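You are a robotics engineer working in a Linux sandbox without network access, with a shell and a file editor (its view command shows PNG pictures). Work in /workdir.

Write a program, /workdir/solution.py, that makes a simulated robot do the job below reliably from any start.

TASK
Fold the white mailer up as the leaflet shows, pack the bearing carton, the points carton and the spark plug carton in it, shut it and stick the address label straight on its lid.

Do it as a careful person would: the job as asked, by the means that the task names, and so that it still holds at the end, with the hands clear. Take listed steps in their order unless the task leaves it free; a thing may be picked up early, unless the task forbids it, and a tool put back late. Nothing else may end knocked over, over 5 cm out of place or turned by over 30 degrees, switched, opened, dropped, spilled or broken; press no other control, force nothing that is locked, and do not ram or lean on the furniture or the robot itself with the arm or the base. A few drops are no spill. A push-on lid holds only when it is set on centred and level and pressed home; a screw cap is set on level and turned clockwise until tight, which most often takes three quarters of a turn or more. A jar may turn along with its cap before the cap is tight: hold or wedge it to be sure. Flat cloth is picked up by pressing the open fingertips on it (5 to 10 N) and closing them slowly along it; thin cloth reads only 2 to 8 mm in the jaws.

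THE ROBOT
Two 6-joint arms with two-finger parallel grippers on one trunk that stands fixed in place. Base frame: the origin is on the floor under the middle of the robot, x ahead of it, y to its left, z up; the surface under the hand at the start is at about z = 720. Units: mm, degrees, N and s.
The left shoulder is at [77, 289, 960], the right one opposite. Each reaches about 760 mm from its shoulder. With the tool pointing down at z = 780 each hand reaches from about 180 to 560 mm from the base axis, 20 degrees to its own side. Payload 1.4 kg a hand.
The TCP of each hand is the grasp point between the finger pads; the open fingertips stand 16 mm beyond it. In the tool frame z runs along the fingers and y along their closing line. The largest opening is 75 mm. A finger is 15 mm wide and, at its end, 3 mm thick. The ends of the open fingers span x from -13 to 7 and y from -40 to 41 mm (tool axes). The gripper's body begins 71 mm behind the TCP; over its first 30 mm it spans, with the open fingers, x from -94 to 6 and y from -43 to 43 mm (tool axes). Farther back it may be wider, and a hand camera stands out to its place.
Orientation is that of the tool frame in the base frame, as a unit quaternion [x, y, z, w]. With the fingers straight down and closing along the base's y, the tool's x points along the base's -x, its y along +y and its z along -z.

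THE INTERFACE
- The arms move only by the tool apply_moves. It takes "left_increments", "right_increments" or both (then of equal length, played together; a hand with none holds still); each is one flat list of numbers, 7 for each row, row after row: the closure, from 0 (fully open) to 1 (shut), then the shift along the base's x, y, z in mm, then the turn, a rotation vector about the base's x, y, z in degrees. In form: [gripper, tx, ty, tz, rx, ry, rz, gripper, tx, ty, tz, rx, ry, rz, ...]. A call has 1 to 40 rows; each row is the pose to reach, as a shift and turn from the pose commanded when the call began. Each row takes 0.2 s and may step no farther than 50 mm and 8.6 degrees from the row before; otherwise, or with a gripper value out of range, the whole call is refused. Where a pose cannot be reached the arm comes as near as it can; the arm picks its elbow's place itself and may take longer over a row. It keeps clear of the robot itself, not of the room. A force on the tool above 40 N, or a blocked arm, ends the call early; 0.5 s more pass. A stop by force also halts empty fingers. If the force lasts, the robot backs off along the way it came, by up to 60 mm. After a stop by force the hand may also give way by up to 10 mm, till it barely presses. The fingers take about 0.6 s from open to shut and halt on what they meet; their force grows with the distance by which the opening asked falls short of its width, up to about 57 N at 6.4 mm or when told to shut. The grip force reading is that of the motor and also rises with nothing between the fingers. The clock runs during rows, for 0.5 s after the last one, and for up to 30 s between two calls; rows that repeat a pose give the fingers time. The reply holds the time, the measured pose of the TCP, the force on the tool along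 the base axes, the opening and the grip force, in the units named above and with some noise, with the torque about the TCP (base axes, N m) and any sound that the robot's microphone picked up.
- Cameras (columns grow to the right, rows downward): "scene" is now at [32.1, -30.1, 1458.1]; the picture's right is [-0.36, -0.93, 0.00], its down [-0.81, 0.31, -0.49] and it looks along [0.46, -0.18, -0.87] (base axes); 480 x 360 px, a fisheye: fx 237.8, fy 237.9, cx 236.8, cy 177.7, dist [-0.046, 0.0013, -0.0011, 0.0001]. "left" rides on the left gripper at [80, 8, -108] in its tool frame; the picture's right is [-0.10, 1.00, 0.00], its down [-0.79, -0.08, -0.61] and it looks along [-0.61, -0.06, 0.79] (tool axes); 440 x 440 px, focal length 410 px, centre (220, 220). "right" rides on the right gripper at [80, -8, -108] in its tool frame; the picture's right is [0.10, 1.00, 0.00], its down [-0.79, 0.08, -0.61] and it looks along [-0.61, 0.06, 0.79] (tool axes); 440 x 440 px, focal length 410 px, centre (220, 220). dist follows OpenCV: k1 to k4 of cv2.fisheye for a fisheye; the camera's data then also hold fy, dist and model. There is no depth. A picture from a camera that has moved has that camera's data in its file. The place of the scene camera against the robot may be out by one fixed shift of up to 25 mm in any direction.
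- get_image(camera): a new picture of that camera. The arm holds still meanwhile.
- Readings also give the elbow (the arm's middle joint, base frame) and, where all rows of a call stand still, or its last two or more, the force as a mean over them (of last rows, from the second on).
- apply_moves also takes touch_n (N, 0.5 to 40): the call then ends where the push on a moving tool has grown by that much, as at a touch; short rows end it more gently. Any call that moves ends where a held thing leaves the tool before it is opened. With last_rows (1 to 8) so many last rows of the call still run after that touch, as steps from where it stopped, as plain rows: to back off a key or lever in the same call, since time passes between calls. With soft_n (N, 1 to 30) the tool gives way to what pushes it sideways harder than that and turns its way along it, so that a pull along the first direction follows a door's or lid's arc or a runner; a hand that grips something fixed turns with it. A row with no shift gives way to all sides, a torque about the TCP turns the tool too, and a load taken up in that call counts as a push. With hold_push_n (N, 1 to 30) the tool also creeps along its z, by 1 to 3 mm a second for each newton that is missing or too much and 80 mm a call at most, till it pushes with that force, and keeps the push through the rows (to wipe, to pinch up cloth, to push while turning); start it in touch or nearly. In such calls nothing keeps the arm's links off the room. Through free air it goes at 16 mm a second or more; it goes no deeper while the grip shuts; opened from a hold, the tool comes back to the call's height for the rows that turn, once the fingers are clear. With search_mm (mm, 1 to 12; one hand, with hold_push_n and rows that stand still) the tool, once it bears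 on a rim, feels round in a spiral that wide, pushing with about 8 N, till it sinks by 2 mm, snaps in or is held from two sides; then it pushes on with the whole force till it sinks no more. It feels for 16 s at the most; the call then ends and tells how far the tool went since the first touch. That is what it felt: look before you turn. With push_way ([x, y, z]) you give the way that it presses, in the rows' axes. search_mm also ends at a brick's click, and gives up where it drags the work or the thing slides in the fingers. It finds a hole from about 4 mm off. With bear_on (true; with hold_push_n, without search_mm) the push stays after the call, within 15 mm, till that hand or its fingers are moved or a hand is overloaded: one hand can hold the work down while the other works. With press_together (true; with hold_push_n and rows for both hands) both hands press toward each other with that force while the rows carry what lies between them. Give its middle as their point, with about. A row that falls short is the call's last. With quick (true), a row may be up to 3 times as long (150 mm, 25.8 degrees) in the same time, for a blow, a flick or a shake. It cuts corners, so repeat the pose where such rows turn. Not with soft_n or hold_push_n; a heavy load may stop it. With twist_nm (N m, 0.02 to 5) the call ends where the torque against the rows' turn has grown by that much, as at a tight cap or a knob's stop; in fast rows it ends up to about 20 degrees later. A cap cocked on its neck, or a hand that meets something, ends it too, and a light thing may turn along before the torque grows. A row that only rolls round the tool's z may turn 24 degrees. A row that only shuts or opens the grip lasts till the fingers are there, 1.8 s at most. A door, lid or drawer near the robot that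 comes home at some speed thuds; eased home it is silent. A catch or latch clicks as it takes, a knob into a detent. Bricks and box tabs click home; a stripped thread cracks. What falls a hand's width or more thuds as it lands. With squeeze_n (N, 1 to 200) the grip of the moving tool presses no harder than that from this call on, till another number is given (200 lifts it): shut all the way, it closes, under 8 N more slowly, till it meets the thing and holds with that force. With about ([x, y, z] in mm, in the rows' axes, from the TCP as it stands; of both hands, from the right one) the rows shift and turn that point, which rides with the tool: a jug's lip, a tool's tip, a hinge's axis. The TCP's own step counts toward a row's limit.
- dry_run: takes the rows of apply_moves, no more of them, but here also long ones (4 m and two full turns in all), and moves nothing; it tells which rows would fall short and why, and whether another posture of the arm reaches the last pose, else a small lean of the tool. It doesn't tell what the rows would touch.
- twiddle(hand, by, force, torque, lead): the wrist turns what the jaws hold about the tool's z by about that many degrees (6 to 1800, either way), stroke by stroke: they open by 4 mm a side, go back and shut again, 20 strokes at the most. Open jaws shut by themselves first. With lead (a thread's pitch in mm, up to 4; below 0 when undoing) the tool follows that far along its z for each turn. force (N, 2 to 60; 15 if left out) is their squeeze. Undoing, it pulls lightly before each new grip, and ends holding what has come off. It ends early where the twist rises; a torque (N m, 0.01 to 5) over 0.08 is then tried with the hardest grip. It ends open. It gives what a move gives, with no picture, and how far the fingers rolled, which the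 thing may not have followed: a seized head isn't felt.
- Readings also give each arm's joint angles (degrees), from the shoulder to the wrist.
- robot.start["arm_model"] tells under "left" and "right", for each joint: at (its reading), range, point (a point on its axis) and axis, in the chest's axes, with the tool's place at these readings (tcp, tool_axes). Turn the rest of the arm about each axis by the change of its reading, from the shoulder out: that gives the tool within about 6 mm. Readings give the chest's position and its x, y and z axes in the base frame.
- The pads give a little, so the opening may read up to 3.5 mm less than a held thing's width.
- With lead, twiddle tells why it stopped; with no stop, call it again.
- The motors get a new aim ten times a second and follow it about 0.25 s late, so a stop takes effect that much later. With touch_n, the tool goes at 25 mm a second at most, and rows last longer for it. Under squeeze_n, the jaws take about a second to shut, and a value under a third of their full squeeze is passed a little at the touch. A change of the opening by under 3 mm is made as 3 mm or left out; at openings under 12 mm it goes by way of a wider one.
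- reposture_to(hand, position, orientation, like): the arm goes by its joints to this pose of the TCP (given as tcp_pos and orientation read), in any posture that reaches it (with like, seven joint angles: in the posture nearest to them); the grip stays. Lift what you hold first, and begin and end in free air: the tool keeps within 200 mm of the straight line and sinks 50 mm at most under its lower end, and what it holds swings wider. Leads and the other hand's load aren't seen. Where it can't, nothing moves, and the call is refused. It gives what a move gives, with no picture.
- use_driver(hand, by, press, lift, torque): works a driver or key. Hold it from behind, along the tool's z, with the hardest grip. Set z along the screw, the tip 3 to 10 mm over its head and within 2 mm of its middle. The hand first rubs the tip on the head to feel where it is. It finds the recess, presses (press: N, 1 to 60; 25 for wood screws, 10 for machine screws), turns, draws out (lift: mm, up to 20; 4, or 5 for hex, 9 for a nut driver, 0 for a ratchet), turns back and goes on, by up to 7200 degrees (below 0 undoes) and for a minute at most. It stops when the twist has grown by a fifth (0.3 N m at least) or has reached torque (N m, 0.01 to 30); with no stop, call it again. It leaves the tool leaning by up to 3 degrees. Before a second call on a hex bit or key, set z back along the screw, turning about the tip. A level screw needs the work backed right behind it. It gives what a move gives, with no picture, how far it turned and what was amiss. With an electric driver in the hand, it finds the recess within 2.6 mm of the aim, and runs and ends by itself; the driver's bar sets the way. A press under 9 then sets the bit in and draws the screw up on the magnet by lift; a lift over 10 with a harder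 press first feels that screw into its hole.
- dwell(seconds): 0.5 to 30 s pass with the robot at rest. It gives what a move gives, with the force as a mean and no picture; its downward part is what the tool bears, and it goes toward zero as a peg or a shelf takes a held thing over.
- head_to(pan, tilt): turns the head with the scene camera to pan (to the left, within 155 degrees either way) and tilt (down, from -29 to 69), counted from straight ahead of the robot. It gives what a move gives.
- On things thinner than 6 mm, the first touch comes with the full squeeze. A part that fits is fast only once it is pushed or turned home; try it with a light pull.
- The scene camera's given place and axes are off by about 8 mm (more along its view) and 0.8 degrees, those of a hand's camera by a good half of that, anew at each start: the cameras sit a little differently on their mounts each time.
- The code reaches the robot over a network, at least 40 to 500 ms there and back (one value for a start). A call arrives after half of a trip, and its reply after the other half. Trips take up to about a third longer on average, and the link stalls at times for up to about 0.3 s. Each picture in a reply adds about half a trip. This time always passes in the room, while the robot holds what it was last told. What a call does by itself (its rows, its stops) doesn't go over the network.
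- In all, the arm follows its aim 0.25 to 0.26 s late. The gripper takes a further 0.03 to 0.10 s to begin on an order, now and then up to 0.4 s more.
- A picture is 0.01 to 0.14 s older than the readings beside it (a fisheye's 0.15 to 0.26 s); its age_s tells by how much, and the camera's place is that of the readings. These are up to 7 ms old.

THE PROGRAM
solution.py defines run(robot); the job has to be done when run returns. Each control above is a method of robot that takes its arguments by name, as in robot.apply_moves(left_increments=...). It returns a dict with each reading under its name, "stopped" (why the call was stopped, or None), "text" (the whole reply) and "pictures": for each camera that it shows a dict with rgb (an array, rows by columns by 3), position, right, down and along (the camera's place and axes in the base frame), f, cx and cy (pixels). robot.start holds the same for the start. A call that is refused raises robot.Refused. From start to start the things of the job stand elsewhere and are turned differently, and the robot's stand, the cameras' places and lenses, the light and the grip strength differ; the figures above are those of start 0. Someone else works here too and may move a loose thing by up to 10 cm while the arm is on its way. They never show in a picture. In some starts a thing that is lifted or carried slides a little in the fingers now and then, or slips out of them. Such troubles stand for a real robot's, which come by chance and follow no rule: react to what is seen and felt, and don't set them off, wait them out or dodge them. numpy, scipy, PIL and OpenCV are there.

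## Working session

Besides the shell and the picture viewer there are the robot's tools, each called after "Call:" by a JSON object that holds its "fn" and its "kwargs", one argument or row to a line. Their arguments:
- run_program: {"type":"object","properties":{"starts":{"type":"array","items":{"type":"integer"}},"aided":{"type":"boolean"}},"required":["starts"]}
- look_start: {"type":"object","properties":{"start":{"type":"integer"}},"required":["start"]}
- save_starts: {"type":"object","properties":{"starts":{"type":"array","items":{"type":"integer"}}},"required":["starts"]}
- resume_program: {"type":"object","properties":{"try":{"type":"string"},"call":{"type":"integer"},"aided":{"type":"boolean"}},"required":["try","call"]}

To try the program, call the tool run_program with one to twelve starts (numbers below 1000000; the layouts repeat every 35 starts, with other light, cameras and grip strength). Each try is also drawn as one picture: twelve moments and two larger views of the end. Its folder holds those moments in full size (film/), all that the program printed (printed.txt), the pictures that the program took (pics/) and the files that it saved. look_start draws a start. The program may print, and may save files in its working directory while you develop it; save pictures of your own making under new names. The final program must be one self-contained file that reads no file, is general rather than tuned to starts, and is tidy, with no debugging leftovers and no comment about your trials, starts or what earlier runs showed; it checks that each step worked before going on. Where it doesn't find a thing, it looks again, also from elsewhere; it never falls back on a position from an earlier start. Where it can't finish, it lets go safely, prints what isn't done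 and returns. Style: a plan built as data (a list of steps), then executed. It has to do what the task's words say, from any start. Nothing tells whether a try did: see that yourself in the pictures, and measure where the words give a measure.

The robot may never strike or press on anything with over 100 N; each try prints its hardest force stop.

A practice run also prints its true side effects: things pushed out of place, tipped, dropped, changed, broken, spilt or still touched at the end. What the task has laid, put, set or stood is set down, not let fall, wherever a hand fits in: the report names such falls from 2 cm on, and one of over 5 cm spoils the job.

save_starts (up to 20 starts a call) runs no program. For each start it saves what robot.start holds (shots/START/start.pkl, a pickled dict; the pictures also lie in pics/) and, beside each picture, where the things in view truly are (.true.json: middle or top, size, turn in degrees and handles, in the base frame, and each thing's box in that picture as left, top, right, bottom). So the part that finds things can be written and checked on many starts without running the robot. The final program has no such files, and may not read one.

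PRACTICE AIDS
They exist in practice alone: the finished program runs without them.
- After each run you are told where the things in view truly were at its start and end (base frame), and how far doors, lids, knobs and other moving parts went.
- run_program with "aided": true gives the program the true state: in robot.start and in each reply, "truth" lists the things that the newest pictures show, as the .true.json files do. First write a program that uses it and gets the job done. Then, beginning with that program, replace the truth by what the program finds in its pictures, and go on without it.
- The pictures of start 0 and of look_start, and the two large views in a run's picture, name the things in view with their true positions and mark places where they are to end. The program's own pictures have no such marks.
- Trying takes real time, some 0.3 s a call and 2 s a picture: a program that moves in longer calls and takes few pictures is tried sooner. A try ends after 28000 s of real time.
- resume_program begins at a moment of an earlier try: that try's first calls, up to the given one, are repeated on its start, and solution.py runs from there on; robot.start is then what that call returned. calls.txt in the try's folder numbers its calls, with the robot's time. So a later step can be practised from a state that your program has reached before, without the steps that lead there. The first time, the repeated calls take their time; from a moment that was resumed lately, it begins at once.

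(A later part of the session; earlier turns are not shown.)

```bash
cd /workdir && wc -l src/*.py dev/*.py dev/*.sh && cat dev/build.sh && ls runs | tail -20
```

```text
   152 src/a_geom.py
   361 src/b_arm.py
    54 src/b_box.py
   350 src/c_see.py
    74 src/d_cal.py
   295 src/e_job.py
   269 src/e_place.py
   381 src/f_fold.py
   183 src/g_lid.py
   103 src/h_label.py
    91 src/k_plan.py
    11 dev/ang.py
    40 dev/back1.py
    29 dev/back2_ears.py
    18 dev/backscan.py
    17 dev/cam.py
   159 dev/devlib.py
     7 dev/ed.py
    71 dev/fit0.py
    34 dev/full.py
    12 dev/full1.py
    20 dev/holdscan.py
    12 dev/kfit.py
    40 dev/kin.py
    10 dev/lab1.py
    21 dev/label0.py
     6 dev/lay.py
    15 dev/lidscan.py
   100 dev/mock.py
    13 dev/off.py
    32 dev/pack0.py
    11 dev/plans.py
    23 dev/pose.py
    40 dev/region.py
    51 dev/scan.py
    22 dev/scan2.py
    19 dev/seat.py
    54 dev/shape.py
    16 dev/sheet.py
    34 dev/side1.py
    14 dev/t.py
    11 dev/t1.py
     8 dev/times.py
    13 dev/wall.py
    10 dev/why.py
     2 dev/x.py
    34 dev/x0.py
    22 dev/x1.py
    38 dev/x2.py
    26 dev/x3.py
     2 dev/build.sh
     2 dev/m.sh
     3 dev/o.sh
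  3435 total
#!/bin/bash
cd /workdir; cat src/*.py dev/devlib.py dev/shape.py $1 | sed -E 's/^( *)#@ /\1/' > solution.py; python3 -m py_compile solution.py
097_start4
097_start5
097_start7
097_start9
098_start1
098_start10
098_start12
098_start13
098_start15
098_start16
098_start2
098_start22
098_start4
098_start5
098_start7
098_start9
099_start1
100_start4
101_start2
102_start15
```

```bash
cd /workdir && cat src/f_fold.py
```

```text
# ---------------------------------------------------------------- folding

OUT, BACK = np.array([-1.0, 0, 0]), np.array([0, 1.0, 0])


def prise(job, arm, panel, reach, along, leans, camera, angle):
    """Lifts a panel's edge off the table: one finger stands behind its crease, the other closes on its edge."""
    hinge, behind = crease(panel, {}), 9
    span = min(reach + behind + 10, OPEN + 4)

    def leaning(lean, a, span=None, height=0):
        chord = np.array([reach * cos(a) + behind, reach * sin(a) - CARD])
        return (hinge @ shift(-behind, along, CARD / 2 + height + 5 * abs(sin(lean)))
                @ ry(-np.degrees(np.arctan2(chord[1], chord[0])))
                @ tool(((span or np.linalg.norm(chord)) / 2, 0, 0), (0, sin(lean), -cos(lean)), (0, camera, 0)))

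    lean = job.handiest(arm, leans, lambda lean: [leaning(lean, 0), leaning(lean, angle)])
    pose = partial(leaning, lean)
    press, squeeze = between(abs(lean), ((0, 30, 28), (20, 22, 17), (38, 19, 15)))
    squeeze += 3 * job.setbacks

    def push(down, lift):
        standing = rotate(hinge, (0, (down - lift) * sin(lean / 3.5), -down))
        return np.r_[standing + lift * UP, np.cross(rotate(hinge, (-(reach + behind) / 2, 0, 0)), standing - lift * UP)]

    job.swing(arm, Way(pose(0, span, 80), span - 4))
    job.confirm()
    #@ job.look(arm)
    job.move(arm, pose(0, span, 8))
    job.rig.settle(arm)
    job.move(arm, pose(0, span), Way(push=push(press / 1.8, -press / 4)), speed=25)
    job.move(arm, Way(pose(0, reach + behind + 3), reach + behind - 4), speed=25, squeeze_n=squeeze)
    job.rig.grip(arm, 0, squeeze)
    #@ brief(job,'caught',arm,'')
    if arm.opening > 0.7 * reach:
        job.move(arm, *[Way(pose(a), push=push(press, 3)) for a in steps(0, angle, 6)], speed=25)
        job.rig.wait(8)
    lifted = arm.opening > 0.7 * reach
    #@ brief(job,'prised',arm,'','fW','Llidwing','LinW','LWtop','RinW','RWtop')
    job.move(arm, Way(push=push(8, 0)), speed=50)
    job.rig.grip(arm, span - 4)
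    job.move(arm, SLACK, pose(angle * 0.75, span, 12), pose(angle / 3, span, 60), speed=50)
    job.stand_off(arm)
    if not lifted:
        raise Failed("the edge slipped from the finger")
    job.angles[panel.replace("left", arm.name)] = 0.56 * (angle - 9)


def prise_side(job, arm):
    prise(job, arm, "left inner", 59.2, 0, (-20,), 1, 44)


def prise_front(job, arm):
    prise(job, arm, "front", 61, -45, (0,), -1, 33)


def prise_wing(job, arm):
    prise(job, arm, "left wing", 52.2, -188, range(-18, -39, -4), 1, 36)


def hold_down(job, arm, point, width, lean, force=19):
    """Holds the mailer down at a point of its floor with a hand whose fingers run down along lean."""
    along = np.r_[lean, -np.sqrt(1 - np.dot(lean, lean))]
    aside = -unit(np.r_[lean, 0])
    pose = lambda height, back=0: tool(np.r_[point, height] + back * aside, along, aside)
    job.swing(arm, Way(pose(100, 20), width))
    job.confirm()
    job.move(arm, pose(55), pose(14, -6))
    job.rig.settle(arm)
    job.move(arm, pose(5), Way(push=force * np.r_[0.4 * along[:2], -1]), speed=40)
    job.confirm()
    return lambda: job.move(arm, SLACK, pose(20, 3), pose(70, 40), pose(120, 55), shift(x=-210) @ pose(130, 55))


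def hold_floor(job, arm, x):
    """Holds a mailer whose front and back walls stand down by its floor, with shut fingers."""
    pose = lambda height=0: shift(x, 0, 3 + height) @ heading(60, 57, 150)
    job.swing(arm, Way(pose(10) @ shift(z=-130), 0))
    job.confirm()
    job.move(arm, pose(10) @ shift(z=-130), pose(10))
    job.rig.settle(arm)
    job.move(arm, pose(), Way(push=(1, 1, -17)), speed=40)
    job.confirm()
    return lambda: job.move(arm, SLACK, pose(10), pose(10) @ shift(z=-130))


def fold_front(job, arm, top=150):
    """Raises the front wall with a finger under its edge, and creases it by bending it well past upright."""
    hinge = crease("front", {})

    def fork(a, out=0, height=0, width=None):
        tilt, reach, usual = between(a, ((15, 30, 50, 24), (70, 14, 50, 24), (80, 14, 48, 28), (110, 14, 41, 40)))
        along = unit((-sin(tilt), np.interp(a, (15, 35, 80, 105, 125), (0, -0.15, 0.05, 0.35, 0.7)), -cos(tilt)))
        point = apply(ry(-a), (61, -45, -1.4)) + 11 * along if a < 90 - tilt else apply(ry(-a), (reach, -45, -1.4))
        return Way(hinge @ by_finger(tool(point + [out, 0, height], along, (0, -1, 0)), (1, 0, 0), width or usual), width or usual)

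    def pushing(a):
        return Way(fork(a).tip, fork(a).width, rotate(hinge @ ry(-a), np.interp(a, (20, 140), (3.5, 6.5)) * UP))

    release = hold_down(job, job.other(arm), (-63, 55), OPEN, (sin(42), 0))
    first = np.clip(job.angles["front"], 11, 100)
    job.swing(arm, fork(first, 16, 60, 24 + first / 4))
    #@ job.look(arm)
    job.move(arm, fork(first, 16, 0, 24 + first / 4))
    job.rig.settle(arm)
    job.move(arm, fork(first, 12, -3), fork(first, 0, -3), pushing(first + 9), speed=30)
    #@ job.assume=lambda s:{'front':20+s*(top-20)}; TOUCH.add('front')
    job.follow(arm, *map(pushing, (*steps(first + 9, top, 10), top)), most=8)
    #@ brief(job,'front',arm,'','fW')
    job.rig.wait(10)
    #@ job.assume=lambda s:{'front':top-s*(top-80)}
    job.move(arm, *[Way(fork(a).tip, fork(a).width, (0, 0, 0)) for a in steps(top, 92, 12)], speed=60)
    #@ job.assume={'front':85}
    job.move(arm, fork(88, width=12), fork(74, width=6), speed=40)
    #@ brief(job,'eased',arm,'','fW')
    job.move(arm, fork(82, 8, width=22), fork(82, 8, 70, 22))
    job.angles["front"] = 84
    release()
    job.stand_off(*job.arms)


def fold_back(job, arm, top=152):
    """The back wall has no free edge, so it is raised by the lid's left wing."""
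    helper = job.other(arm)
    #@ job.assume={'front':93}; TOUCH.update(['left wing','lid']); K=('fW','bW','lid','Llidwing')

    def angles(a):
        return {"back": a, "left wing": np.interp(a, (0, 45, 90, 125), (28, 22, 10, -12)),
                "lid": np.interp(a, (0, 15, 45, 60, 138, 165), (0, 11, 11, 7, 7, -30))}

    def jaws(a, point, dip, skew, width):
        """The jaws round the wing, with the lower finger's tip at a point of the lid's frame."""
        lid = folded("lid", angles(a))
        along = rotate(lid, (cos(skew) * cos(dip), sin(skew), -cos(skew) * sin(dip)))
        normal = rotate(lid, (sin(dip), 0, cos(dip)))
        return by_finger(tool(apply(lid, point), along, np.cross(along, normal)), -normal, width - 3)

    def fork(a):
        x, y, z, dip, skew, width = (np.interp(a, (4, 15, 35, 56), values) for values in (
            (-92, -90, -90, -90), (198, 196, 190, 184), (-6, -4, -3, -2), (38, 32, 24, 22), (20, 15, 0, -22), (28, 22, 16, 14)))
        return Way(jaws(a, (x, y, z), dip, skew, width), width, rotate(rx(a), 2.8 * UP))

    pinch = lambda a, dip=None: jaws(a, (-90, 184, -1), angles(a)["left wing"] if dip is None else dip, -22, 3)

    def raised(a):
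        radial = rotate(rx(a + 4), BACK)
        return Way(pinch(a), 0, rotate(rx(a + 4), 3.2 * UP) - np.interp(a, (56, 75, 95), (0, 2, 11)) * radial, loose=radial)

    def lowered(a, share=1.0, dip=None):
        return Way(pinch(a, dip), 0, share * np.array([0, -0.8, -np.interp(a, (100, 138), (11, 7))]), loose=UP)

    release = hold_down(job, helper, (5, 0), OPEN, (0, sin(38)))
    #@ job.assume={'front':93,'left wing':14}
    entry = [jaws(0, (x, y, z), dip, 20, 30) for x, y, z, dip in (
        (-156, 184, 2.5, 50), (-134, 186, 2.5, 48), (-122, 188, 2.5, 46), (-114, 190, 3, 42), (-106, 193, 4, 40),
        (-99, 196, 5, 38), (-94, 198, 6, 38))]
    job.swing(arm, Way(shift(z=60) @ entry[0], 30))
    #@ job.look(arm)
    job.move(arm, shift(z=3) @ entry[0])
    job.rig.settle(arm)
    job.move(arm, *entry[:2], speed=30)
    #@ brief(job,'under',arm,'',*K); job.assume=None
    job.follow(arm, *entry[2:], speed=40)
    #@ job.assume=lambda s:{'front':93,**angles(56*s)}
    job.follow(arm, *map(fork, [*steps(0, 16, 4), *steps(16, 56, 7)]), most=5)
    #@ job.assume={'front':93,**angles(56)}
    job.move(arm, Way(pinch(56), 8), speed=40)
    job.rig.grip(arm, 0, 30)
    arm.extra = np.zeros(3)
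    #@ brief(job,'pinch',arm,'',*K); job.assume=lambda s:{'front':93,**angles(56+39*s)}
    job.follow(arm, *map(raised, steps(56, 95, 7)), most=2)
    #@ job.assume={'front':93,**angles(95)}
    release()
    #@ job.assume=lambda s:{'front':93,**angles(95+43*s)}
    job.follow(arm, *map(lowered, steps(95, 138, 6.5)), most=2)
    #@ brief(job,'138',arm,'',*K); job.assume={'front':93,**angles(138)}

    def presser(a, force=0, height=0):
        point = apply(folded("back", {"back": a}), (-45, 61.5 + 50, -1 - height))
        return Way(tool(point, (sin(35), -0.15, -cos(35)), OUT), 0, force * unit((0, -0.5 * sin(a), -1)))

    job.angles.update(angles(138))
    job.swing(helper, Way(shift(-110, 0, 60) @ presser(138, height=40).tip, 0))
    job.move(helper, presser(138, height=25))
    job.move(helper, presser(138, 5), speed=40)
    #@ job.assume=lambda s:{'front':93,**angles(138+(top-138)*s)}; TOUCH.add('back')
    pressed = *steps(138, top, 5), top, top
    job.rig.follow(job.placed({arm: [Way(pinch(a), push=(0, 0, np.interp(a, (138, 155), (-4, 2)))) for a in pressed],
                               helper: [presser(a, 9) for a in pressed]}), most=3)
    job.rig.wait(10)
    #@ brief(job,'pressed',helper,'',*K); job.assume=lambda s:{'front':93,**angles(top+(138-top)*s)}
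    job.rig.move(job.placed({arm: [lowered(138)], helper: [presser(138)]}), speed=40)
    #@ job.assume={'front':93,**angles(138)}
    job.move(helper, presser(138, height=25), shift(-170, 0, 80) @ presser(138, height=25).tip)
    #@ job.assume=lambda s:{'front':93,**angles(138-55*s)}
    job.move(arm, lowered(125, 0.7, -8), lowered(110, 0.5, -4), lowered(100, 0.3, -2), lowered(92, 0.2, 0), lowered(83, 0, 0), speed=60)
    #@ brief(job,'returned',arm,'',*K); job.assume={'front':85,'back':83}
    job.move(arm, SLACK)
    job.rig.grip(arm, 26)
    job.draw_back(arm, 75, speed=60)
    job.angles.update(back=85, lid=0)
    job.stand_off(*job.arms)


STANDING = {"front": 90, "back": 90}


EAR_SWEEPS = {      # the ear's angle, how far out and how high on it the fingers push, and their heading
    "left back ear": ((-72, 54, 28, 6, 52, 120), (-30, 46, 26, 2, 46, 100), (20, 42, 20, -2, 40, 85), (50, 42, 16, 10, 38, 95),
                      (80, 42, 14, 26, 35, 110), (110, 42, 13, 41, 32, 118), (135, 42, 13, 50, 34, 122), (165, 42, 13, 62, 33, 126)),
    "left front ear": ((-65, 44, 16, 50, 65, 70), (-10, 44, 10, 58, 58, 80), (15, 44, 11, 58, 50, 68), (35, 44, 12, 50, 50, 75),
                       (60, 44, 14, 35, 53, 80), (85, 44, 15, 12, 56, 68), (110, 42, 16, -4, 60, 30), (135, 42, 16, -14, 58, 5),
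                       (165, 42, 14, -26, 52, -20))}


def fold_ear(job, arm, name):
    """Sweeps an ear into the mailer with shut fingers, low down, where the push hardly tilts its wall."""
    wall, (first, *_, top) = name.split()[1], [row[0] for row in EAR_SWEEPS[name]]

    def stick(a, back=0):
        reach, height, *turns = between(a, EAR_SWEEPS[name])
        point = apply(folded(name, {wall: 86, name: a}), (-100 - reach, (62 + height) * (1 if wall == "back" else -1), -5))
        return shift(*point) @ heading(*turns) @ shift(z=-back)

    #@ K=('LfE','LbE','RfE','RbE','bW','fW'); sd=arm.name; nm=name.replace('left',sd); TOUCH.add(nm); base=dict(job.assume)
    job.move(arm, Way(stick(first, 60), 0), stick(first))
    for a in steps(first, top, 15):
        #@ job.assume={**base,nm:max(base[nm],a-8)}
        job.follow(arm, stick(a), most=5)
        if np.linalg.norm(arm.extra) > 4.5 and gap(arm.tip, arm.wanted)[0] > 15:
            raise Failed("the %s ear jams" % wall)
    job.rig.wait(8)
    #@ brief(job,name[5:],arm,'',*K); job.assume=lambda s:{**base,nm:max(95,top-s*(top-70))}
    job.move(arm, *[Way(stick(a), push=(0, 0, 0)) for a in steps(top, 70, 20)])
    #@ job.assume={**base,nm:95}
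    job.move(arm, stick(70, 80))


WALL_GRIPS = {      # on the flat blank: the grip, and the push that it takes there to hold the wall upright
    "front": (tool((-68, -100, CARD / 2), (sin(22), cos(22), 0), OUT), 4.0),
    "back": (tool((-90, 184, CARD / 2), (cos(22), -sin(22), 0), -BACK), 1.8)}


def set_wall(job, arm, name, first, last):
    """Takes the front wall by its top, or the back wall by the lid's wing, and turns it from about first to last."""
    grasp, force = WALL_GRIPS[name]
    pose = lambda a, back=0: folded(name, {name: a}) @ grasp @ shift(z=-back)
    #@ K=('LfE','LbE','RfE','RbE','bW','fW','lid','Llidwing'); TOUCH.add(name); base=dict(job.assume); job.assume={**base,name:first}
    job.swing(arm, Way(pose(first, 75), 70))
    job.move(arm, pose(first))
    job.rig.grip(arm, 0, 20)
    #@ brief(job,'gripped',arm,'',*K); job.assume=lambda s:{**base,name:first+s*(last-first)}
    job.follow(arm, *[Way(pose(a), push=rotate(folded(name, {name: a}), np.interp(a, (76, 94), (0, force)) * UP))
                      for a in (*steps(first, last, 6), last)], most=force / 2)
    job.rig.wait(4)
    #@ brief(job,'righted',arm,'',*K); job.assume={**base,name:min(last,90)}
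    job.angles[name] = min(last, 90)
    job.move(arm, Way(pose(job.angles[name]), push=(0, 0, 0)))
    job.rig.grip(arm, 40)
    job.draw_back(arm, 75)


def fold_ears(job, arm):
    #@ job.assume=dict(job.angles)
    release = hold_floor(job, job.other(arm), -12)
    free = job.angles.get(job.other(arm).name + " outer", 0) < 45
    job.swing(arm, Way(shift(-190, 110, 130) @ heading(6, 52, 120), 0))
    fold_ear(job, arm, "left back ear")
    fold_ear(job, arm, "left front ear")
    job.angles.update({arm.name + " front ear": 92, arm.name + " back ear": 92})
    if free:
        for name in STANDING:       # folding an ear pushes its wall out
            set_wall(job, arm, name, 76, 94)
    release()
    job.stand_off(*job.arms)
    #@ brief(job,'ears',arm,'scene','LfE','LbE','RfE','RbE','bW','fW')


def side_jaws(x, z, tilt, lean, width, y=0, push=None):
    """Jaws across the side wall. The inner finger's tip is at x, y and z; with a tilt, the outer finger's is lower."""
    T = tool((x, y, z), (sin(tilt) * cos(lean), sin(lean), -cos(tilt) * cos(lean)), -BACK)
    return Way(T @ shift(0, np.sign(T[:3, 1] @ OUT) * width / 2, 0), width, push)


def roll_side(job, arm):
    """Raises the side wall and rolls it over the ears, till it lies between the fingers."""
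    def pushing(outer, top, inner, reach, force, drag=0.0):
        panel = folded("left inner", {"left outer": outer, "left top": top, "left inner": inner})
        x, _, z = apply(panel, (-171 - reach, 0, -2))
        return side_jaws(x, z, *between(outer, ((0, 45, 0, 0), (20, 42, 2, 0), (50, 35, 14, 20), (90, 25, 28, 52))),
                         push=rotate(panel, (-drag, 0, force)))

    def astride(z, force):
        x, tilt = between(z, ((20, -90, 0), (26, -79, 5), (32, -70, 10), (40, -63, 16), (50, -59, 22), (70, -58, 25)))
        return side_jaws(x, z, tilt, 28, (x + 105) / cos(tilt), push=(np.interp(z, (25, 55), (0, 3.5)), 0.25 * force, -force))

    def finger():
        return apply(inv(job.frame) @ arm.tip, [(0, -arm.opening / 2, 0), (0, arm.opening / 2, 0)])[:, ::2].dot(
            np.diag([arm.side, 1])).max(0)

    #@ K=[k.replace('L',arm.name[0].upper()) for k in ('LoutW','LWtop','LinW','bW','fW')]; sd=arm.name; TOUCH.update([sd+' inner',sd+' outer',sd+' top'])
    #@ A=lambda f,t,i:{k.replace('left',sd):v for k,v in {**STANDING,'left outer':f,'left top':t,'left inner':i,'left front ear':90,'left back ear':90}.items()}; job.assume=A(0,0,19)
    job.swing(arm, side_jaws(-245, 84, 45, 0, 0))
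    job.move(arm, side_jaws(-245, 8, 45, 0, 0))
    job.rig.settle(arm)
    job.move(arm, side_jaws(-213, 4, 45, 0, 0), speed=40)
    #@ job.assume=lambda s:A(90*s,5,25)
    job.follow(arm, *[pushing(a, 5, 25, np.interp(a, (40, 90), (32, 20)), 2.2) for a in (0, 5, *range(10, 91, 10))], most=4)
    #@ brief(job,'up',arm,'',*K); job.assume=A(90,15,32)
    job.move(arm, pushing(90, 5, 25, 14, 3))
    job.move(job.other(arm), Way(push=(6, 1, -18)))
    for force in np.arange(7, 18, 1.5):
        job.move(arm, pushing(90, 15, 32, 14, force, 1.5), speed=30)
        job.rig.wait()
        #@ brief(job,'%.1f %s'%(force,finger()),arm,'',*K,wait=0)
        #@ if globals().get("MOCK"): break
        if finger()[0] > -80:
            break
    else:
        raise Failed("the side wall doesn't roll")
    force, z = 5.0, 78.0
    #@ job.assume=None
    for _ in range(25):
        job.move(arm, astride(z - 7, force), speed=40)
        job.rig.wait()
        sunk, z = z - finger()[1], finger()[1]
        force = np.clip(force + (6 - sunk) / 5, 3, 14)
        #@ brief(job,'%.1f %s'%(force,finger()),arm,'',*K,wait=0)
        #@ if globals().get('MOCK') and _>6: break
        if z < 28:
            break
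    job.move(job.other(arm), Way(push=(1, 1, -17)))
    #@ job.assume=A(90,80,100)


def seat_side(job, arm):
    """Closes the rolled wall up, so that its tabs stand over their slots, and presses it down till they click.

    For that the hand leans so far that its body lies on the wall's top.
    """
    def close_up():
        for squeeze in (12, 20, 30):
            job.rig.grip(arm, 0, squeeze)
            job.rig.wait()
            #@ brief(job,'seat close %d'%squeeze,arm,'',*K,wait=0)
            if arm.opening < 11:
                break

    #@ K=[k.replace('L',arm.name[0].upper()) for k in ('LoutW','LWtop','LinW','bW','fW')]
    job.move(arm, side_jaws(-93, 28, 0, 28, 13, push=(0, 0, 0)), speed=30, squeeze_n=12)
    close_up()
    for squeeze in X.get('light',(4, 8, 2)):
        job.rig.grip(arm, 20)
        job.move(arm, side_jaws(-90, 30, 0, 48, 20, 30, (0, 0, 0)), speed=40)
        job.rig.settle(arm, within=1.5, tries=2)
        #@ brief(job,'leant',arm,'',*K,wait=0)
        close_up()
        job.rig.grip(arm, 0, squeeze)
        for force in (10, 16, 21, 25):
            job.move(arm, Way(side_jaws(-95, 17, 0, 48, 10, 30).tip, push=(0, 0, -force, 70 * force, 0, 0)), speed=40)
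            job.rig.wait()
            #@ brief(job,'seat press %d'%force,arm,'',*K,wait=0)
            if "click" in job.rig.heard and force > 10:
                job.move(arm, SLACK)
                return
        job.move(arm, SLACK)
    raise Failed("the side wall's tabs don't click")


def fold_side(job, arm):
    first = job.angles.get(job.other(arm).name + " outer", 0) < 45
    release = hold_floor(job, job.other(arm), -40 if first else -14)
    job.rig.heard = ""
    roll_side(job, arm)
    seat_side(job, arm)
    job.rig.grip(arm, 30)
    job.move(arm, side_jaws(-85, 32, 0, 48, 30, 30), side_jaws(-85, 110, 0, 40, 30))
    job.angles.update({arm.name + " outer": 90, arm.name + " top": 80, arm.name + " inner": 100})
    #@ job.assume=None
    release()
    job.stand_off(*job.arms)
```

```bash
cd /workdir && cat src/b_arm.py src/k_plan.py
```

```text
# ---------------------------------------------------------------- arms

JOINT_RANGE = np.array([[-148, 173], [-88, 118], [28, 175], [-88, 88], [2, 178], [-118, 118]], float)
FRICTION = np.array([0.28, 1.08, 0.68, 0.6, 0.62, 0.62])     # how far each joint trails its aim
STIFFNESS = np.array([80.0, 80.0, 80.0, 10.0, 10.0, 10.0])   # N m / rad
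YIELD = 0.6                                                  # the share of the sag that a push causes too
OPEN = 75.0
TIP = shift(1, 0, 16)                                        # between the fingertips, from the TCP
FLANGE = shift(166.3, 0, -44) @ ry(90)
MOST_LEAN = 25.0                                             # off a wanted pose that is out of reach
HAND = ((1, 2, 11, 6), (-2, 3, 0, 10), (-8, 6, -15, 16), (-14, 13, -38, 21), (-48, 13, -46, 20),     # x, y, z, radius
        (-14, 28, -71, 27), (-44, 28, -71, 27), (-75, 28, -71, 27), (-44, 0, -105, 33), (-44, 0, -135, 33), (-44, 0, -170, 36),
        (10, 0, -123, 11), (32, 0, -123, 11), (54, 0, -123, 11), (88, 8, -118, 21))

# What an arm's readings are off by, and how far that may be: joint zeros, sag under the arm's own
# weight, the place and lean of its foot, and the seat of its camera.
ZERO, SAG, FOOT, MOUNT, GEAR = slice(0, 6), slice(6, 12), slice(12, 18), slice(18, 24), slice(24, 30)
ARM_MEAN = np.r_[np.zeros(6), 0, 0.07, 0.15, 1.0, 2.0, 0.5, np.zeros(4), -1.0, 0, np.zeros(12)]
ARM_SPREAD = np.r_[1.5, 1.5, 1.5, 3, 3, 3, 0.01, 0.05, 0.15, 0.5, 0.8, 0.5, 8, 5, 4, 0.5, 0.6, 0.01,
                   6, 4, 8, 0.6, 0.6, 0.6, 0.4, 0.2, 0.3, 0.3, 0.5, 0.1]


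def chain(side, q):
    """The TCP's pose, and a point on each joint's axis and that axis, for the joint angles q."""
    links = ((shift(60, 300 * side, 960), 2, -side, q[0]), (shift(20), 1, 1, q[1]),
             (shift(z=264), 1, 1, q[2] - 90), (shift(245, 0, 60), 1, 1, q[3]),
             (shift(74), 2, side, q[4] - 90), (np.eye(4), 0, -side, q[5]))
    T, points, axes = np.eye(4), [], []
    for link, axis, sign, angle in links:
        T = T @ link @ turn(axis, sign * angle)
        points.append(T[:3, 3])
        axes.append(sign * T[:3, axis])
    return T @ FLANGE, np.array(points), np.array(axes)


def joints_for(side, T):
    """The joint angles for a TCP pose, and the room left to the nearest limit (below 0: out of reach)."""
    wrist = apply(T, [-44, 0, -166.3]) - [60, 300 * side, 960]
    swing = np.degrees(np.arctan2(wrist[1], wrist[0]))
    z, wrist = rotate(rz(-swing), [T[:3, 2], wrist])
    q5 = 90 + side * np.degrees(np.arcsin(np.clip(z[1], -1, 1)))
    pitch = wrap(np.degrees(np.arctan2(-z[2], z[0])) - 90) + 90
    x, y = wrist[0] - 20 - 74 * cos(pitch), wrist[2] + 74 * sin(pitch)
    upper, fore, span = 264.0, np.hypot(245, 60), np.hypot(x, y)
    bend = np.arccos(np.clip((span ** 2 - upper ** 2 - fore ** 2) / (2 * upper * fore), -1, 1))
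    q2 = np.degrees(np.arctan2(x, y) - np.arctan2(fore * np.sin(bend), upper + fore * np.cos(bend)))
    q3 = np.degrees(bend + np.arctan2(60, 245))
    roll = inv(rz(swing) @ ry(pitch) @ rz(side * (q5 - 90))) @ T @ ry(-90)
    q = np.array([-side * swing, q2, q3, pitch - q2 - q3 + 90, q5,
                  -side * np.degrees(np.arctan2(roll[2, 1], roll[1, 1]))])
    return q, min((q - JOINT_RANGE[:, 0]).min(), (JOINT_RANGE[:, 1] - q).min(), upper + fore - span)


def off_deck(side, q):
    """The room that the wrist and the camera have to the deck that stands out from the robot's trunk."""
    (x, _, z), (cx, _, cz) = apply(chain(side, q)[0], [(-44, 0, -166.3), (95, 0, -118)])
    return np.array([max(x - 205, z - 975), max(cx - 176, cz - 920, 790 - cz)]) / 2


def pose_of(position, *axes):
    T = shift(*position)
    u, _, v = np.linalg.svd(np.array(axes, float).T)
    T[:3, :3] = u @ v
    return T


class Arm:
    """One arm: its readings, what it was last told, and where its fingertips truly are."""

    def __init__(self, name, reply):
        self.name, self.side = name, 1 if name == "left" else -1
        self.errors = ARM_MEAN.copy()
        self.read(reply)
        picture = reply["pictures"][name]
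        self.lens = inv(chain(self.side, self.q)[0]) @ pose_of(
            picture["position"], picture["right"], picture["down"], picture["along"])
        self.aim = self.q.copy()        # the joint angles last commanded
        self.lead = np.zeros(6)         # the part of the aim that overcomes the joints' friction
        self.goal = self.q.copy()       # the readings wanted
        self.push = np.zeros(6)         # the force and the torque (N mm) wanted at the fingertips
        self.extra = np.zeros(3)        # the part of that force that keeps them on their path
        self.width = min(self.opening, OPEN)
        self.adrift = False             # whether a row that fell short has left the aim unsure

    def read(self, reply):
        if self.name + "_joint angles" in reply:
            self.q = np.delete(np.array(reply[self.name + "_joint angles"], float), 2)
            self.opening = reply[self.name + "_opening"]
            self.grip_force = reply[self.name + "_finger_force"]
            self.force = np.array(reply.get(self.name + "_mean force", reply[self.name + "_force"]), float)

    def bent(self, q, errors):
        """How far the links stand from the readings q."""
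        T, points, axes = chain(self.side, q)
        weights = ((8.0, apply(T, [-35, 0, -120]), 6), (10.0, (points[2] + points[3]) / 2, 3), (5.0, points[3], 3))
        load = sum((np.arange(6) < reach) * (axes * np.cross(at - points, -newtons * UP)).sum(1)
                   for newtons, at, reach in weights) / 1000
        return errors[ZERO] + errors[SAG] * load + errors[GEAR] * (q - [30, 25, 90, 50, 90, 0]) / 60

    def foot(self, errors):
        shoulder = shift(60, 300 * self.side, 960)
        return shoulder @ nudge(errors[FOOT]) @ inv(shoulder)

    def tcp(self, q, errors):
        return self.foot(errors) @ chain(self.side, q + self.bent(q, errors))[0]

    def camera(self, q, errors):
        return self.tcp(q, errors) @ self.lens @ nudge(errors[MOUNT])

    def tip_at(self, q):
        return self.tcp(q, self.errors) @ TIP

    @property
    def tip(self):
        torque = np.radians(self.aim - self.lead - self.q) * STIFFNESS
        return self.tip_at(self.q - YIELD * self.errors[SAG] * torque)

    @property
    def wanted(self):
        return self.tip_at(self.goal)

    def exact(self, tip):
        """The readings at which the fingertips truly have this pose, and the room left to the limits and the trunk."""
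        true, room = joints_for(self.side, inv(self.foot(self.errors)) @ tip @ inv(TIP))
        q = true - self.bent(true - self.errors[ZERO], self.errors)
        q = true - self.bent(q, self.errors)
        return q, min(room, (q - JOINT_RANGE[:, 0]).min(), (JOINT_RANGE[:, 1] - q).min(), *off_deck(self.side, q))

    def room(self, *tips):
        return min(self.exact(tip)[1] for tip in tips)

    def solve(self, tip, push=np.zeros(6)):
        """The readings that bring the fingertips to this pose or, with the least lean, to its place."""
        q, room = self.exact(tip)
        give = self.give(q, push)
        low, high = JOINT_RANGE[:, 0] + 3 - np.minimum(give, 0), JOINT_RANGE[:, 1] - 3 - np.maximum(give, 0)
        on_deck = lambda q: np.minimum(off_deck(self.side, q + give) - 3, 0)
        if room > 3 and (low < q).all() and (q < high).all() and not on_deck(q).any():
            return q

        def misses(q):
            T = self.tip_at(q)
            return np.r_[(T - tip)[:3, 3], 0.15 * rotvec(T @ inv(tip)), on_deck(q)]

        fit = least_squares(misses, np.clip(q, low + 0.1, high - 0.1), bounds=(low, high), ftol=1e-3, max_nfev=15)
        if np.linalg.norm(fit.fun) > 0.15 * MOST_LEAN:
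            raise Failed("the %s hand can't reach %s" % (self.name, tip[:3, 3].round()))
        #@ LEANS.append((self.name,np.linalg.norm(fit.fun)/0.15))
        return fit.x

    def body(self, q, width):
        """Balls that cover the arm and its hand: their middles and radii."""
        T, points, axes = chain(self.side, q + self.bent(q, self.errors))
        hand = np.array([(x, y * s + width / 2 * s * (z > -60), z, r) for x, y, z, r in HAND for s in (-1, 1)])
        fore = points[3] - points[2]
        crook = points[2] + 0.057 * fore + 0.231 * np.cross(fore, axes[2])
        links = [np.linspace((*a, r), (*b, r), count) for a, b, r, count in (
            (points[1], points[2], 42, 8), (crook, points[3], 38, 9), (points[3], points[4], 38, 3),
            (points[4], points[4] + 66 * self.side * axes[4], 38, 3))]
        balls = np.vstack([np.c_[apply(T, hand[:, :3]), hand[:, 3]], *links])
        return apply(self.foot(self.errors), balls[:, :3]), balls[:, 3]

    def give(self, q, push):
        """How far the joints' aim has to lie beyond q for the fingertips to push with this force and torque."""
        T, points, axes = chain(self.side, q)
        torque = (axes * (np.cross((T @ TIP)[:3, 3] - points, push[:3]) + push[3:])).sum(1) / 1000
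        return np.degrees(torque / STIFFNESS) + YIELD * self.errors[SAG] * torque

    def stride(self, begin, end):
        return gap(chain(self.side, begin)[0], chain(self.side, end)[0])

    def increments(self, rows):
        """Rows of (joint aims, opening) as apply_moves takes them."""
        origin, flat = chain(self.side, self.aim)[0], []
        for aim, width in rows:
            T = chain(self.side, aim)[0]
            flat += [1 - width / OPEN, *(T[:3, 3] - origin[:3, 3]), *rotvec(T @ inv(origin))]
        return [float(v) for v in flat]

    def fall_short(self, before, report):
        """A row that is out of reach leaves the aim on the way to it from the row before. Gives the distance left."""
        missing = np.array(re.search(r"short by ([\d.]+) mm and ([\d.]+)", report).groups(), float)
        share = missing @ (1, 3) / max(np.dot(self.stride(before, self.aim), (1, 3)), 1e-6)
        self.aim, self.adrift = self.aim + min(share, 1) * (before - self.aim), True
        return missing @ (1, 3)

    def softness(self):
        """How far the fingertips give way, in mm for each newton, as a 3 x 3 matrix."""
        return np.array([self.tip_at(self.goal + self.give(self.goal, push))[:3, 3] - self.wanted[:3, 3]
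                         for push in np.eye(6)[:3]]).T


class Way:
    """A stretch of one hand's motion: where it ends, and its opening and push there.

    Along the direction loose, Rig.follow lets the push alone rule.
    """

    def __init__(self, tip=None, width=None, push=None, joints=None, loose=(0, 0, 0)):
        self.tip, self.width, self.joints, self.loose = tip, width, joints, np.array(loose, float)
        self.push = None if push is None else np.r_[push, np.zeros(6 - len(push))]

    def placed(self, frame, side):
        """This Way, given in frame, in the base frame; for side -1 its mirror image."""
        T = frame @ np.diag([side, 1, 1, 1])
        tip = None if self.tip is None else T @ self.tip @ np.diag([1, side, 1, 1])
        push = None if self.push is None else np.r_[rotate(T, self.push[:3]), side * rotate(T, self.push[3:])]
        return Way(tip, self.width, push, self.joints, rotate(T, self.loose))


def as_way(step):
    return step if isinstance(step, Way) else Way(step)


SLACK = Way(push=(0, 0, 0))


class Rig:
    """The robot's two arms, moved so that the true fingertips follow given paths."""

    def __init__(self, robot):
        self.robot = robot
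        self.left, self.right = Arm("left", robot.start), Arm("right", robot.start)
        self.arms = (self.left, self.right)
        self.heard, self.calls = "", 0
        self.jolts = []                 # the counts of calls at the last stops by force

    def call(self, control, **arguments):
        self.calls += 1
        reply = getattr(self.robot, control)(**arguments)
        for arm in self.arms:
            arm.read(reply)
        self.heard += str(reply.get("heard") or "")
        return reply

    def wait(self, seconds=0.5):
        self.resume(self.call("dwell", seconds=seconds)["stopped"])

    def send(self, aims, **options):
        """Plays rows of (joint aims, opening) for one or both arms."""
        arms, rows = list(aims), list(zip(*aims.values()))
        while rows:
            played = [(0, [(arm.aim, arm.width) for arm in arms])]          # each with the count of rows done by then
            for number, row in enumerate(rows):
                last = played[-1][1]
                size = max(max(np.divide(arm.stride(a[0], b[0]), (45, 7.5))) for arm, a, b in zip(arms, last, row))
                played += [(number + (s == 1), [(a[0] + s * (b[0] - a[0]), b[1]) for a, b in zip(last, row)])
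                           for s in np.linspace(0, 1, int(size) + 2)[1:]]
            played = played[:41]
            reply = self.call("apply_moves", **options, **{
                arm.name + "_increments": arm.increments([row[k] for _, row in played[1:]]) for k, arm in enumerate(arms)})
            short = {arm: reply[key] for arm in arms for key in reply if key.startswith(arm.name + " hand out of reach")}
            ended = re.search(r"row (\d+)", reply["stopped"] or "".join(short.values()))
            played = played[:1 + int(ended.group(1))] if ended else played
            for arm, end in zip(arms, played[-1][1]):
                arm.aim, arm.width = end
            self.resume(reply["stopped"])
            for arm, report in () if reply["stopped"] else short.items():
                if arm.fall_short(played[-2][1][arms.index(arm)][0], report) > (60 if arm.push.any() else 22):
                    raise Failed("a pose is out of reach: " + report)
            rows = rows[max(played[-1][0], bool(short)):]

    def resume(self, stop):
        """A stop makes both arms slack. After a passing jolt, they take up their aims again, gently."""
        if stop:
            #@ print('   stop dev',*[(a.name[0],a.aim-a.q,np.round(gap(a.tip_at(a.aim),a.tip_at(a.q))),a.q.round()) for a in self.arms])
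            aims = {arm: [(q, arm.width) for q in np.linspace(arm.q, arm.aim, 8)[1:]] for arm in self.arms}
            for arm in self.arms:
                arm.aim, arm.adrift = arm.q.copy(), False
            if "left the tool" not in stop:
                self.jolts = [call for call in self.jolts if call > self.calls - 8] + [self.calls]
                if "blocked" in stop or len(self.jolts) > 2:
                    raise Failed("a move was cut short: " + stop)
            self.send(aims)

    def anchor(self, arm):
        """Gives a free hand its pose outright, so that its aim is sure again."""
        T = chain(arm.side, arm.goal)[0]
        self.call("reposture_to", hand=arm.name, position=T[:3, 3].tolist(), like=np.insert(arm.goal, 2, 0).tolist(),
                  orientation=Rotation.from_matrix(T[:3, :3]).as_quat().tolist())
        arm.aim, arm.lead, arm.adrift = arm.goal, np.zeros(6), False

    def grip(self, arm, width, squeeze=200):
        self.send({arm: [(arm.aim, width)]}, squeeze_n=squeeze)

    def move(self, paths, speed=120.0, **options):
        """Moves one or both hands through lists of Ways, stretch by stretch in step."""
        paths = {arm: list(map(as_way, ways)) for arm, ways in paths.items()}
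        aims = {arm: [] for arm in paths}
        state = {arm: (arm.goal, arm.width, arm.push, arm.lead) for arm in paths}
        for k in range(max(map(len, paths.values()))):
            ways = {arm: ways[k] if k < len(ways) else Way() for arm, ways in paths.items()}
            count = max(self.rows_for(arm, state[arm], way, speed) for arm, way in ways.items())
            for arm, way in ways.items():
                q0, width0, push0, lead = state[arm]
                width = width0 if way.width is None else way.width
                push = push0 if way.push is None else way.push
                q, begin = q0, arm.tip_at(q0)
                notches = max(1, abs(width - width0) // 3.2)            # the jaws make no smaller steps
                for s in np.arange(1, count + 1) / count:
                    last, pushing = q, push0 + s * (push - push0)
                    if way.joints is not None:
                        q = q0 + s * (way.joints - q0)
                    else:
                        q = arm.solve(begin if way.tip is None else blend(begin, way.tip, s), pushing)
                    lead, give = np.clip(lead + 12 * (q - last), -FRICTION, FRICTION), arm.give(q, pushing)
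                    #@ LOADS.append((arm.name,round(np.abs(give[3:]).max(),1),round(np.abs(give[:3]).max(),1)))
                    aims[arm].append((q + lead + give, width0 + np.floor(s * notches) / notches * (width - width0)))
                state[arm] = q, width, push, lead
        for arm in paths:
            arm.goal, _, arm.push, arm.lead = state[arm]
            arm.extra = arm.extra * arm.push.any()
        self.send(aims, **options)

    def follow(self, paths, most=6.0, speed=80.0, **options):
        """As move, but with up to so many newtons more, where the work holds the fingertips off their path."""
        for k in range(max(map(len, paths.values()))):
            step = {}
            for arm, ways in paths.items():
                way = as_way(ways[min(k, len(ways) - 1)])
                firm = np.eye(3) - np.outer(way.loose, way.loose)
                extra = firm @ (arm.extra + 0.8 * np.linalg.solve(
                    firm @ arm.softness() @ firm + np.eye(3), (arm.wanted - arm.tip)[:3, 3]))
                arm.extra = extra * min(1.0, most / max(np.linalg.norm(extra), 1e-6))
                step[arm] = [Way(way.tip, way.width, np.r_[arm.extra, 0, 0, 0] + (0 if way.push is None else way.push))]
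            self.move(step, speed, **options)

    @staticmethod
    def rows_for(arm, state, way, speed):
        q0, width, push, _ = state
        begin = arm.tip_at(q0)
        end = way.tip if way.tip is not None else begin if way.joints is None else arm.tip_at(way.joints)
        distance, angle = gap(begin, end)
        swing = np.abs(arm.exact(end)[0] - q0).max()
        rows = max(distance / (0.2 * speed), max(angle, swing) / min(0.05 * speed, 5.0))
        if way.joints is not None:
            rows = max(rows, np.abs(way.joints - q0)[:3].sum() / (0.025 * speed))
        if way.width is not None:
            rows = max(rows, abs(way.width - width) / (0.4 * speed))
        if way.push is not None:
            rows = max(rows, np.linalg.norm((way.push - push) / [2, 2, 2, 150, 150, 150]))
        return max(1, int(np.ceil(rows)))

    def settle(self, *arms, within=0.8, tries=4):
        """Trims the aim of free hands till the readings are the wanted ones."""
        for _ in range(tries):
            self.wait()
            aims = {}
            for arm in arms:
                distance, angle = gap(arm.tip, arm.wanted)
                if distance > within or angle > within:
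                    miss = arm.goal - arm.q
                    onward = np.sign(miss) == np.sign(arm.lead)
                    trimmed = np.where(onward, arm.lead + miss, np.sign(miss) * 0.85 * FRICTION)
                    arm.lead = np.where(np.abs(miss) > 0.12, np.clip(trimmed, -3, 3), arm.lead)
                    aims[arm] = [(arm.goal + arm.lead + arm.give(arm.goal, arm.push), arm.width)]
            if not aims:
                return
            self.send(aims)


# ---------------------------------------------------------------- the plan

class Step:
    """One step of the job: what to do, and how to tell that it worked.

    bends gives, for each crease that the step moves, its usual angle afterwards, and the least and most allowed.
    """

    def __init__(self, title, action, *arguments, bends=None, check=None, at=None, tries=3):
        self.title, self.action, self.arguments = title, action, arguments
        self.bends, self.check, self.at, self.tries = bends or {}, check, at, tries

    def do(self, job):
        if self.at:
            bring(job, self.at)
        self.action(job, *self.arguments)
        job.angles.update({name: usual for name, (usual, *_) in self.bends.items()})
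        if self.at or self.bends:
            job.locate(*self.bends)
        for name, (_, *limits) in self.bends.items():
            if limits and not limits[0] <= job.angles[name] <= limits[1]:
                raise Failed("the %s stands at %.0f degrees" % (name, job.angles[name]))
        if self.check and not self.check(job, *self.arguments):
            raise Failed("it isn't seen to be done")


def look_round(job):
    job.rig.call("head_to", **HEAD)
    job.frame = job.sight_blank()[0]
    job.map_table()


def learn_errors(job, count):
    job.calibrate(count)
    job.map_table()


def side_steps(arm, station):
    side = arm.name
    return [Step("fold the %s ears in" % side, fold_ears, arm, at=station,
                 bends={side + " front ear": (92, 40, 120), side + " back ear": (92, 40, 120),
                        "front": (90, 74, 110), "back": (90, 74, 110)}),
            Step("roll the %s wall over" % side, fold_side, arm, at=station,
                 bends={side + " outer": (90, 80, 100), side + " top": (80,), side + " inner": (100, 60, 160)})]


def make_plan(job):
    left, right = job.arms
    return [
        Step("find the things", look_round),
        Step("check the arms and cameras", learn_errors, 9),
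        Step("lay the mailer ready", learn_errors, 7, at=FLAT),
        Step("lift the right wall's edge", prise_side, right, at=FLAT),
        Step("lift the left wall's edge", prise_side, left, at=FLAT),
        Step("lift the front wall's edge", prise_front, left, at=FLAT),
        Step("fold the front wall up", fold_front, left,
             bends={"left front ear": (-30,), "right front ear": (-30,), "front": (84, 68, 110)}),
        Step("lift the left wing's edge", prise_wing, left),
        Step("fold the back wall up", fold_back, left,
             bends={"left wing": (5,), "left back ear": (-20,), "right back ear": (-20,), "back": (85, 68, 110), "lid": (0,)}),
        *side_steps(left, LEFT_SIDE),
        *side_steps(right, RIGHT_SIDE),
        *[Step("pack the " + carton.name, pack, carton, at=SHUTTING, check=is_packed, tries=5) for carton in job.cartons],
        Step("fold the left wing in", fold_wing, left, at=SHUTTING, bends={"left wing": (103, 93, 160)}),
        Step("fold the right wing in", fold_wing, right, at=SHUTTING, bends={"right wing": (103, 93, 160)}),
        Step("fold the tuck in", fold_tuck, right, bends={"lid": (-5,), "tuck": (58, 35, 110)}),
        Step("shut the lid", shut_lid, right, check=lid_is_shut),
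        Step("stick the label on", stick_label, right, check=label_is_on)]


def carry_out(job, step):
    for job.setbacks in range(step.tries):
        try:
            step.do(job)
            return True
        except (Failed, job.rig.robot.Refused) as trouble:
            print("Trouble as I tried to %s: %s." % (step.title, trouble))
            #@ if STRICT and not isinstance(trouble,Moved) and not re.search('slipped|in the fingers',str(trouble)): return False
            job.let_go()
    return False


def run(robot):
    job = Job(robot)
    plan = make_plan(job)
    for number, step in enumerate(plan):
        if not carry_out(job, step):
            print("Not done: " + "; ".join(step.title for step in plan[number:]) + ".")
            return
    job.park()
    print("The mailer is folded, packed, shut and labelled.")
```

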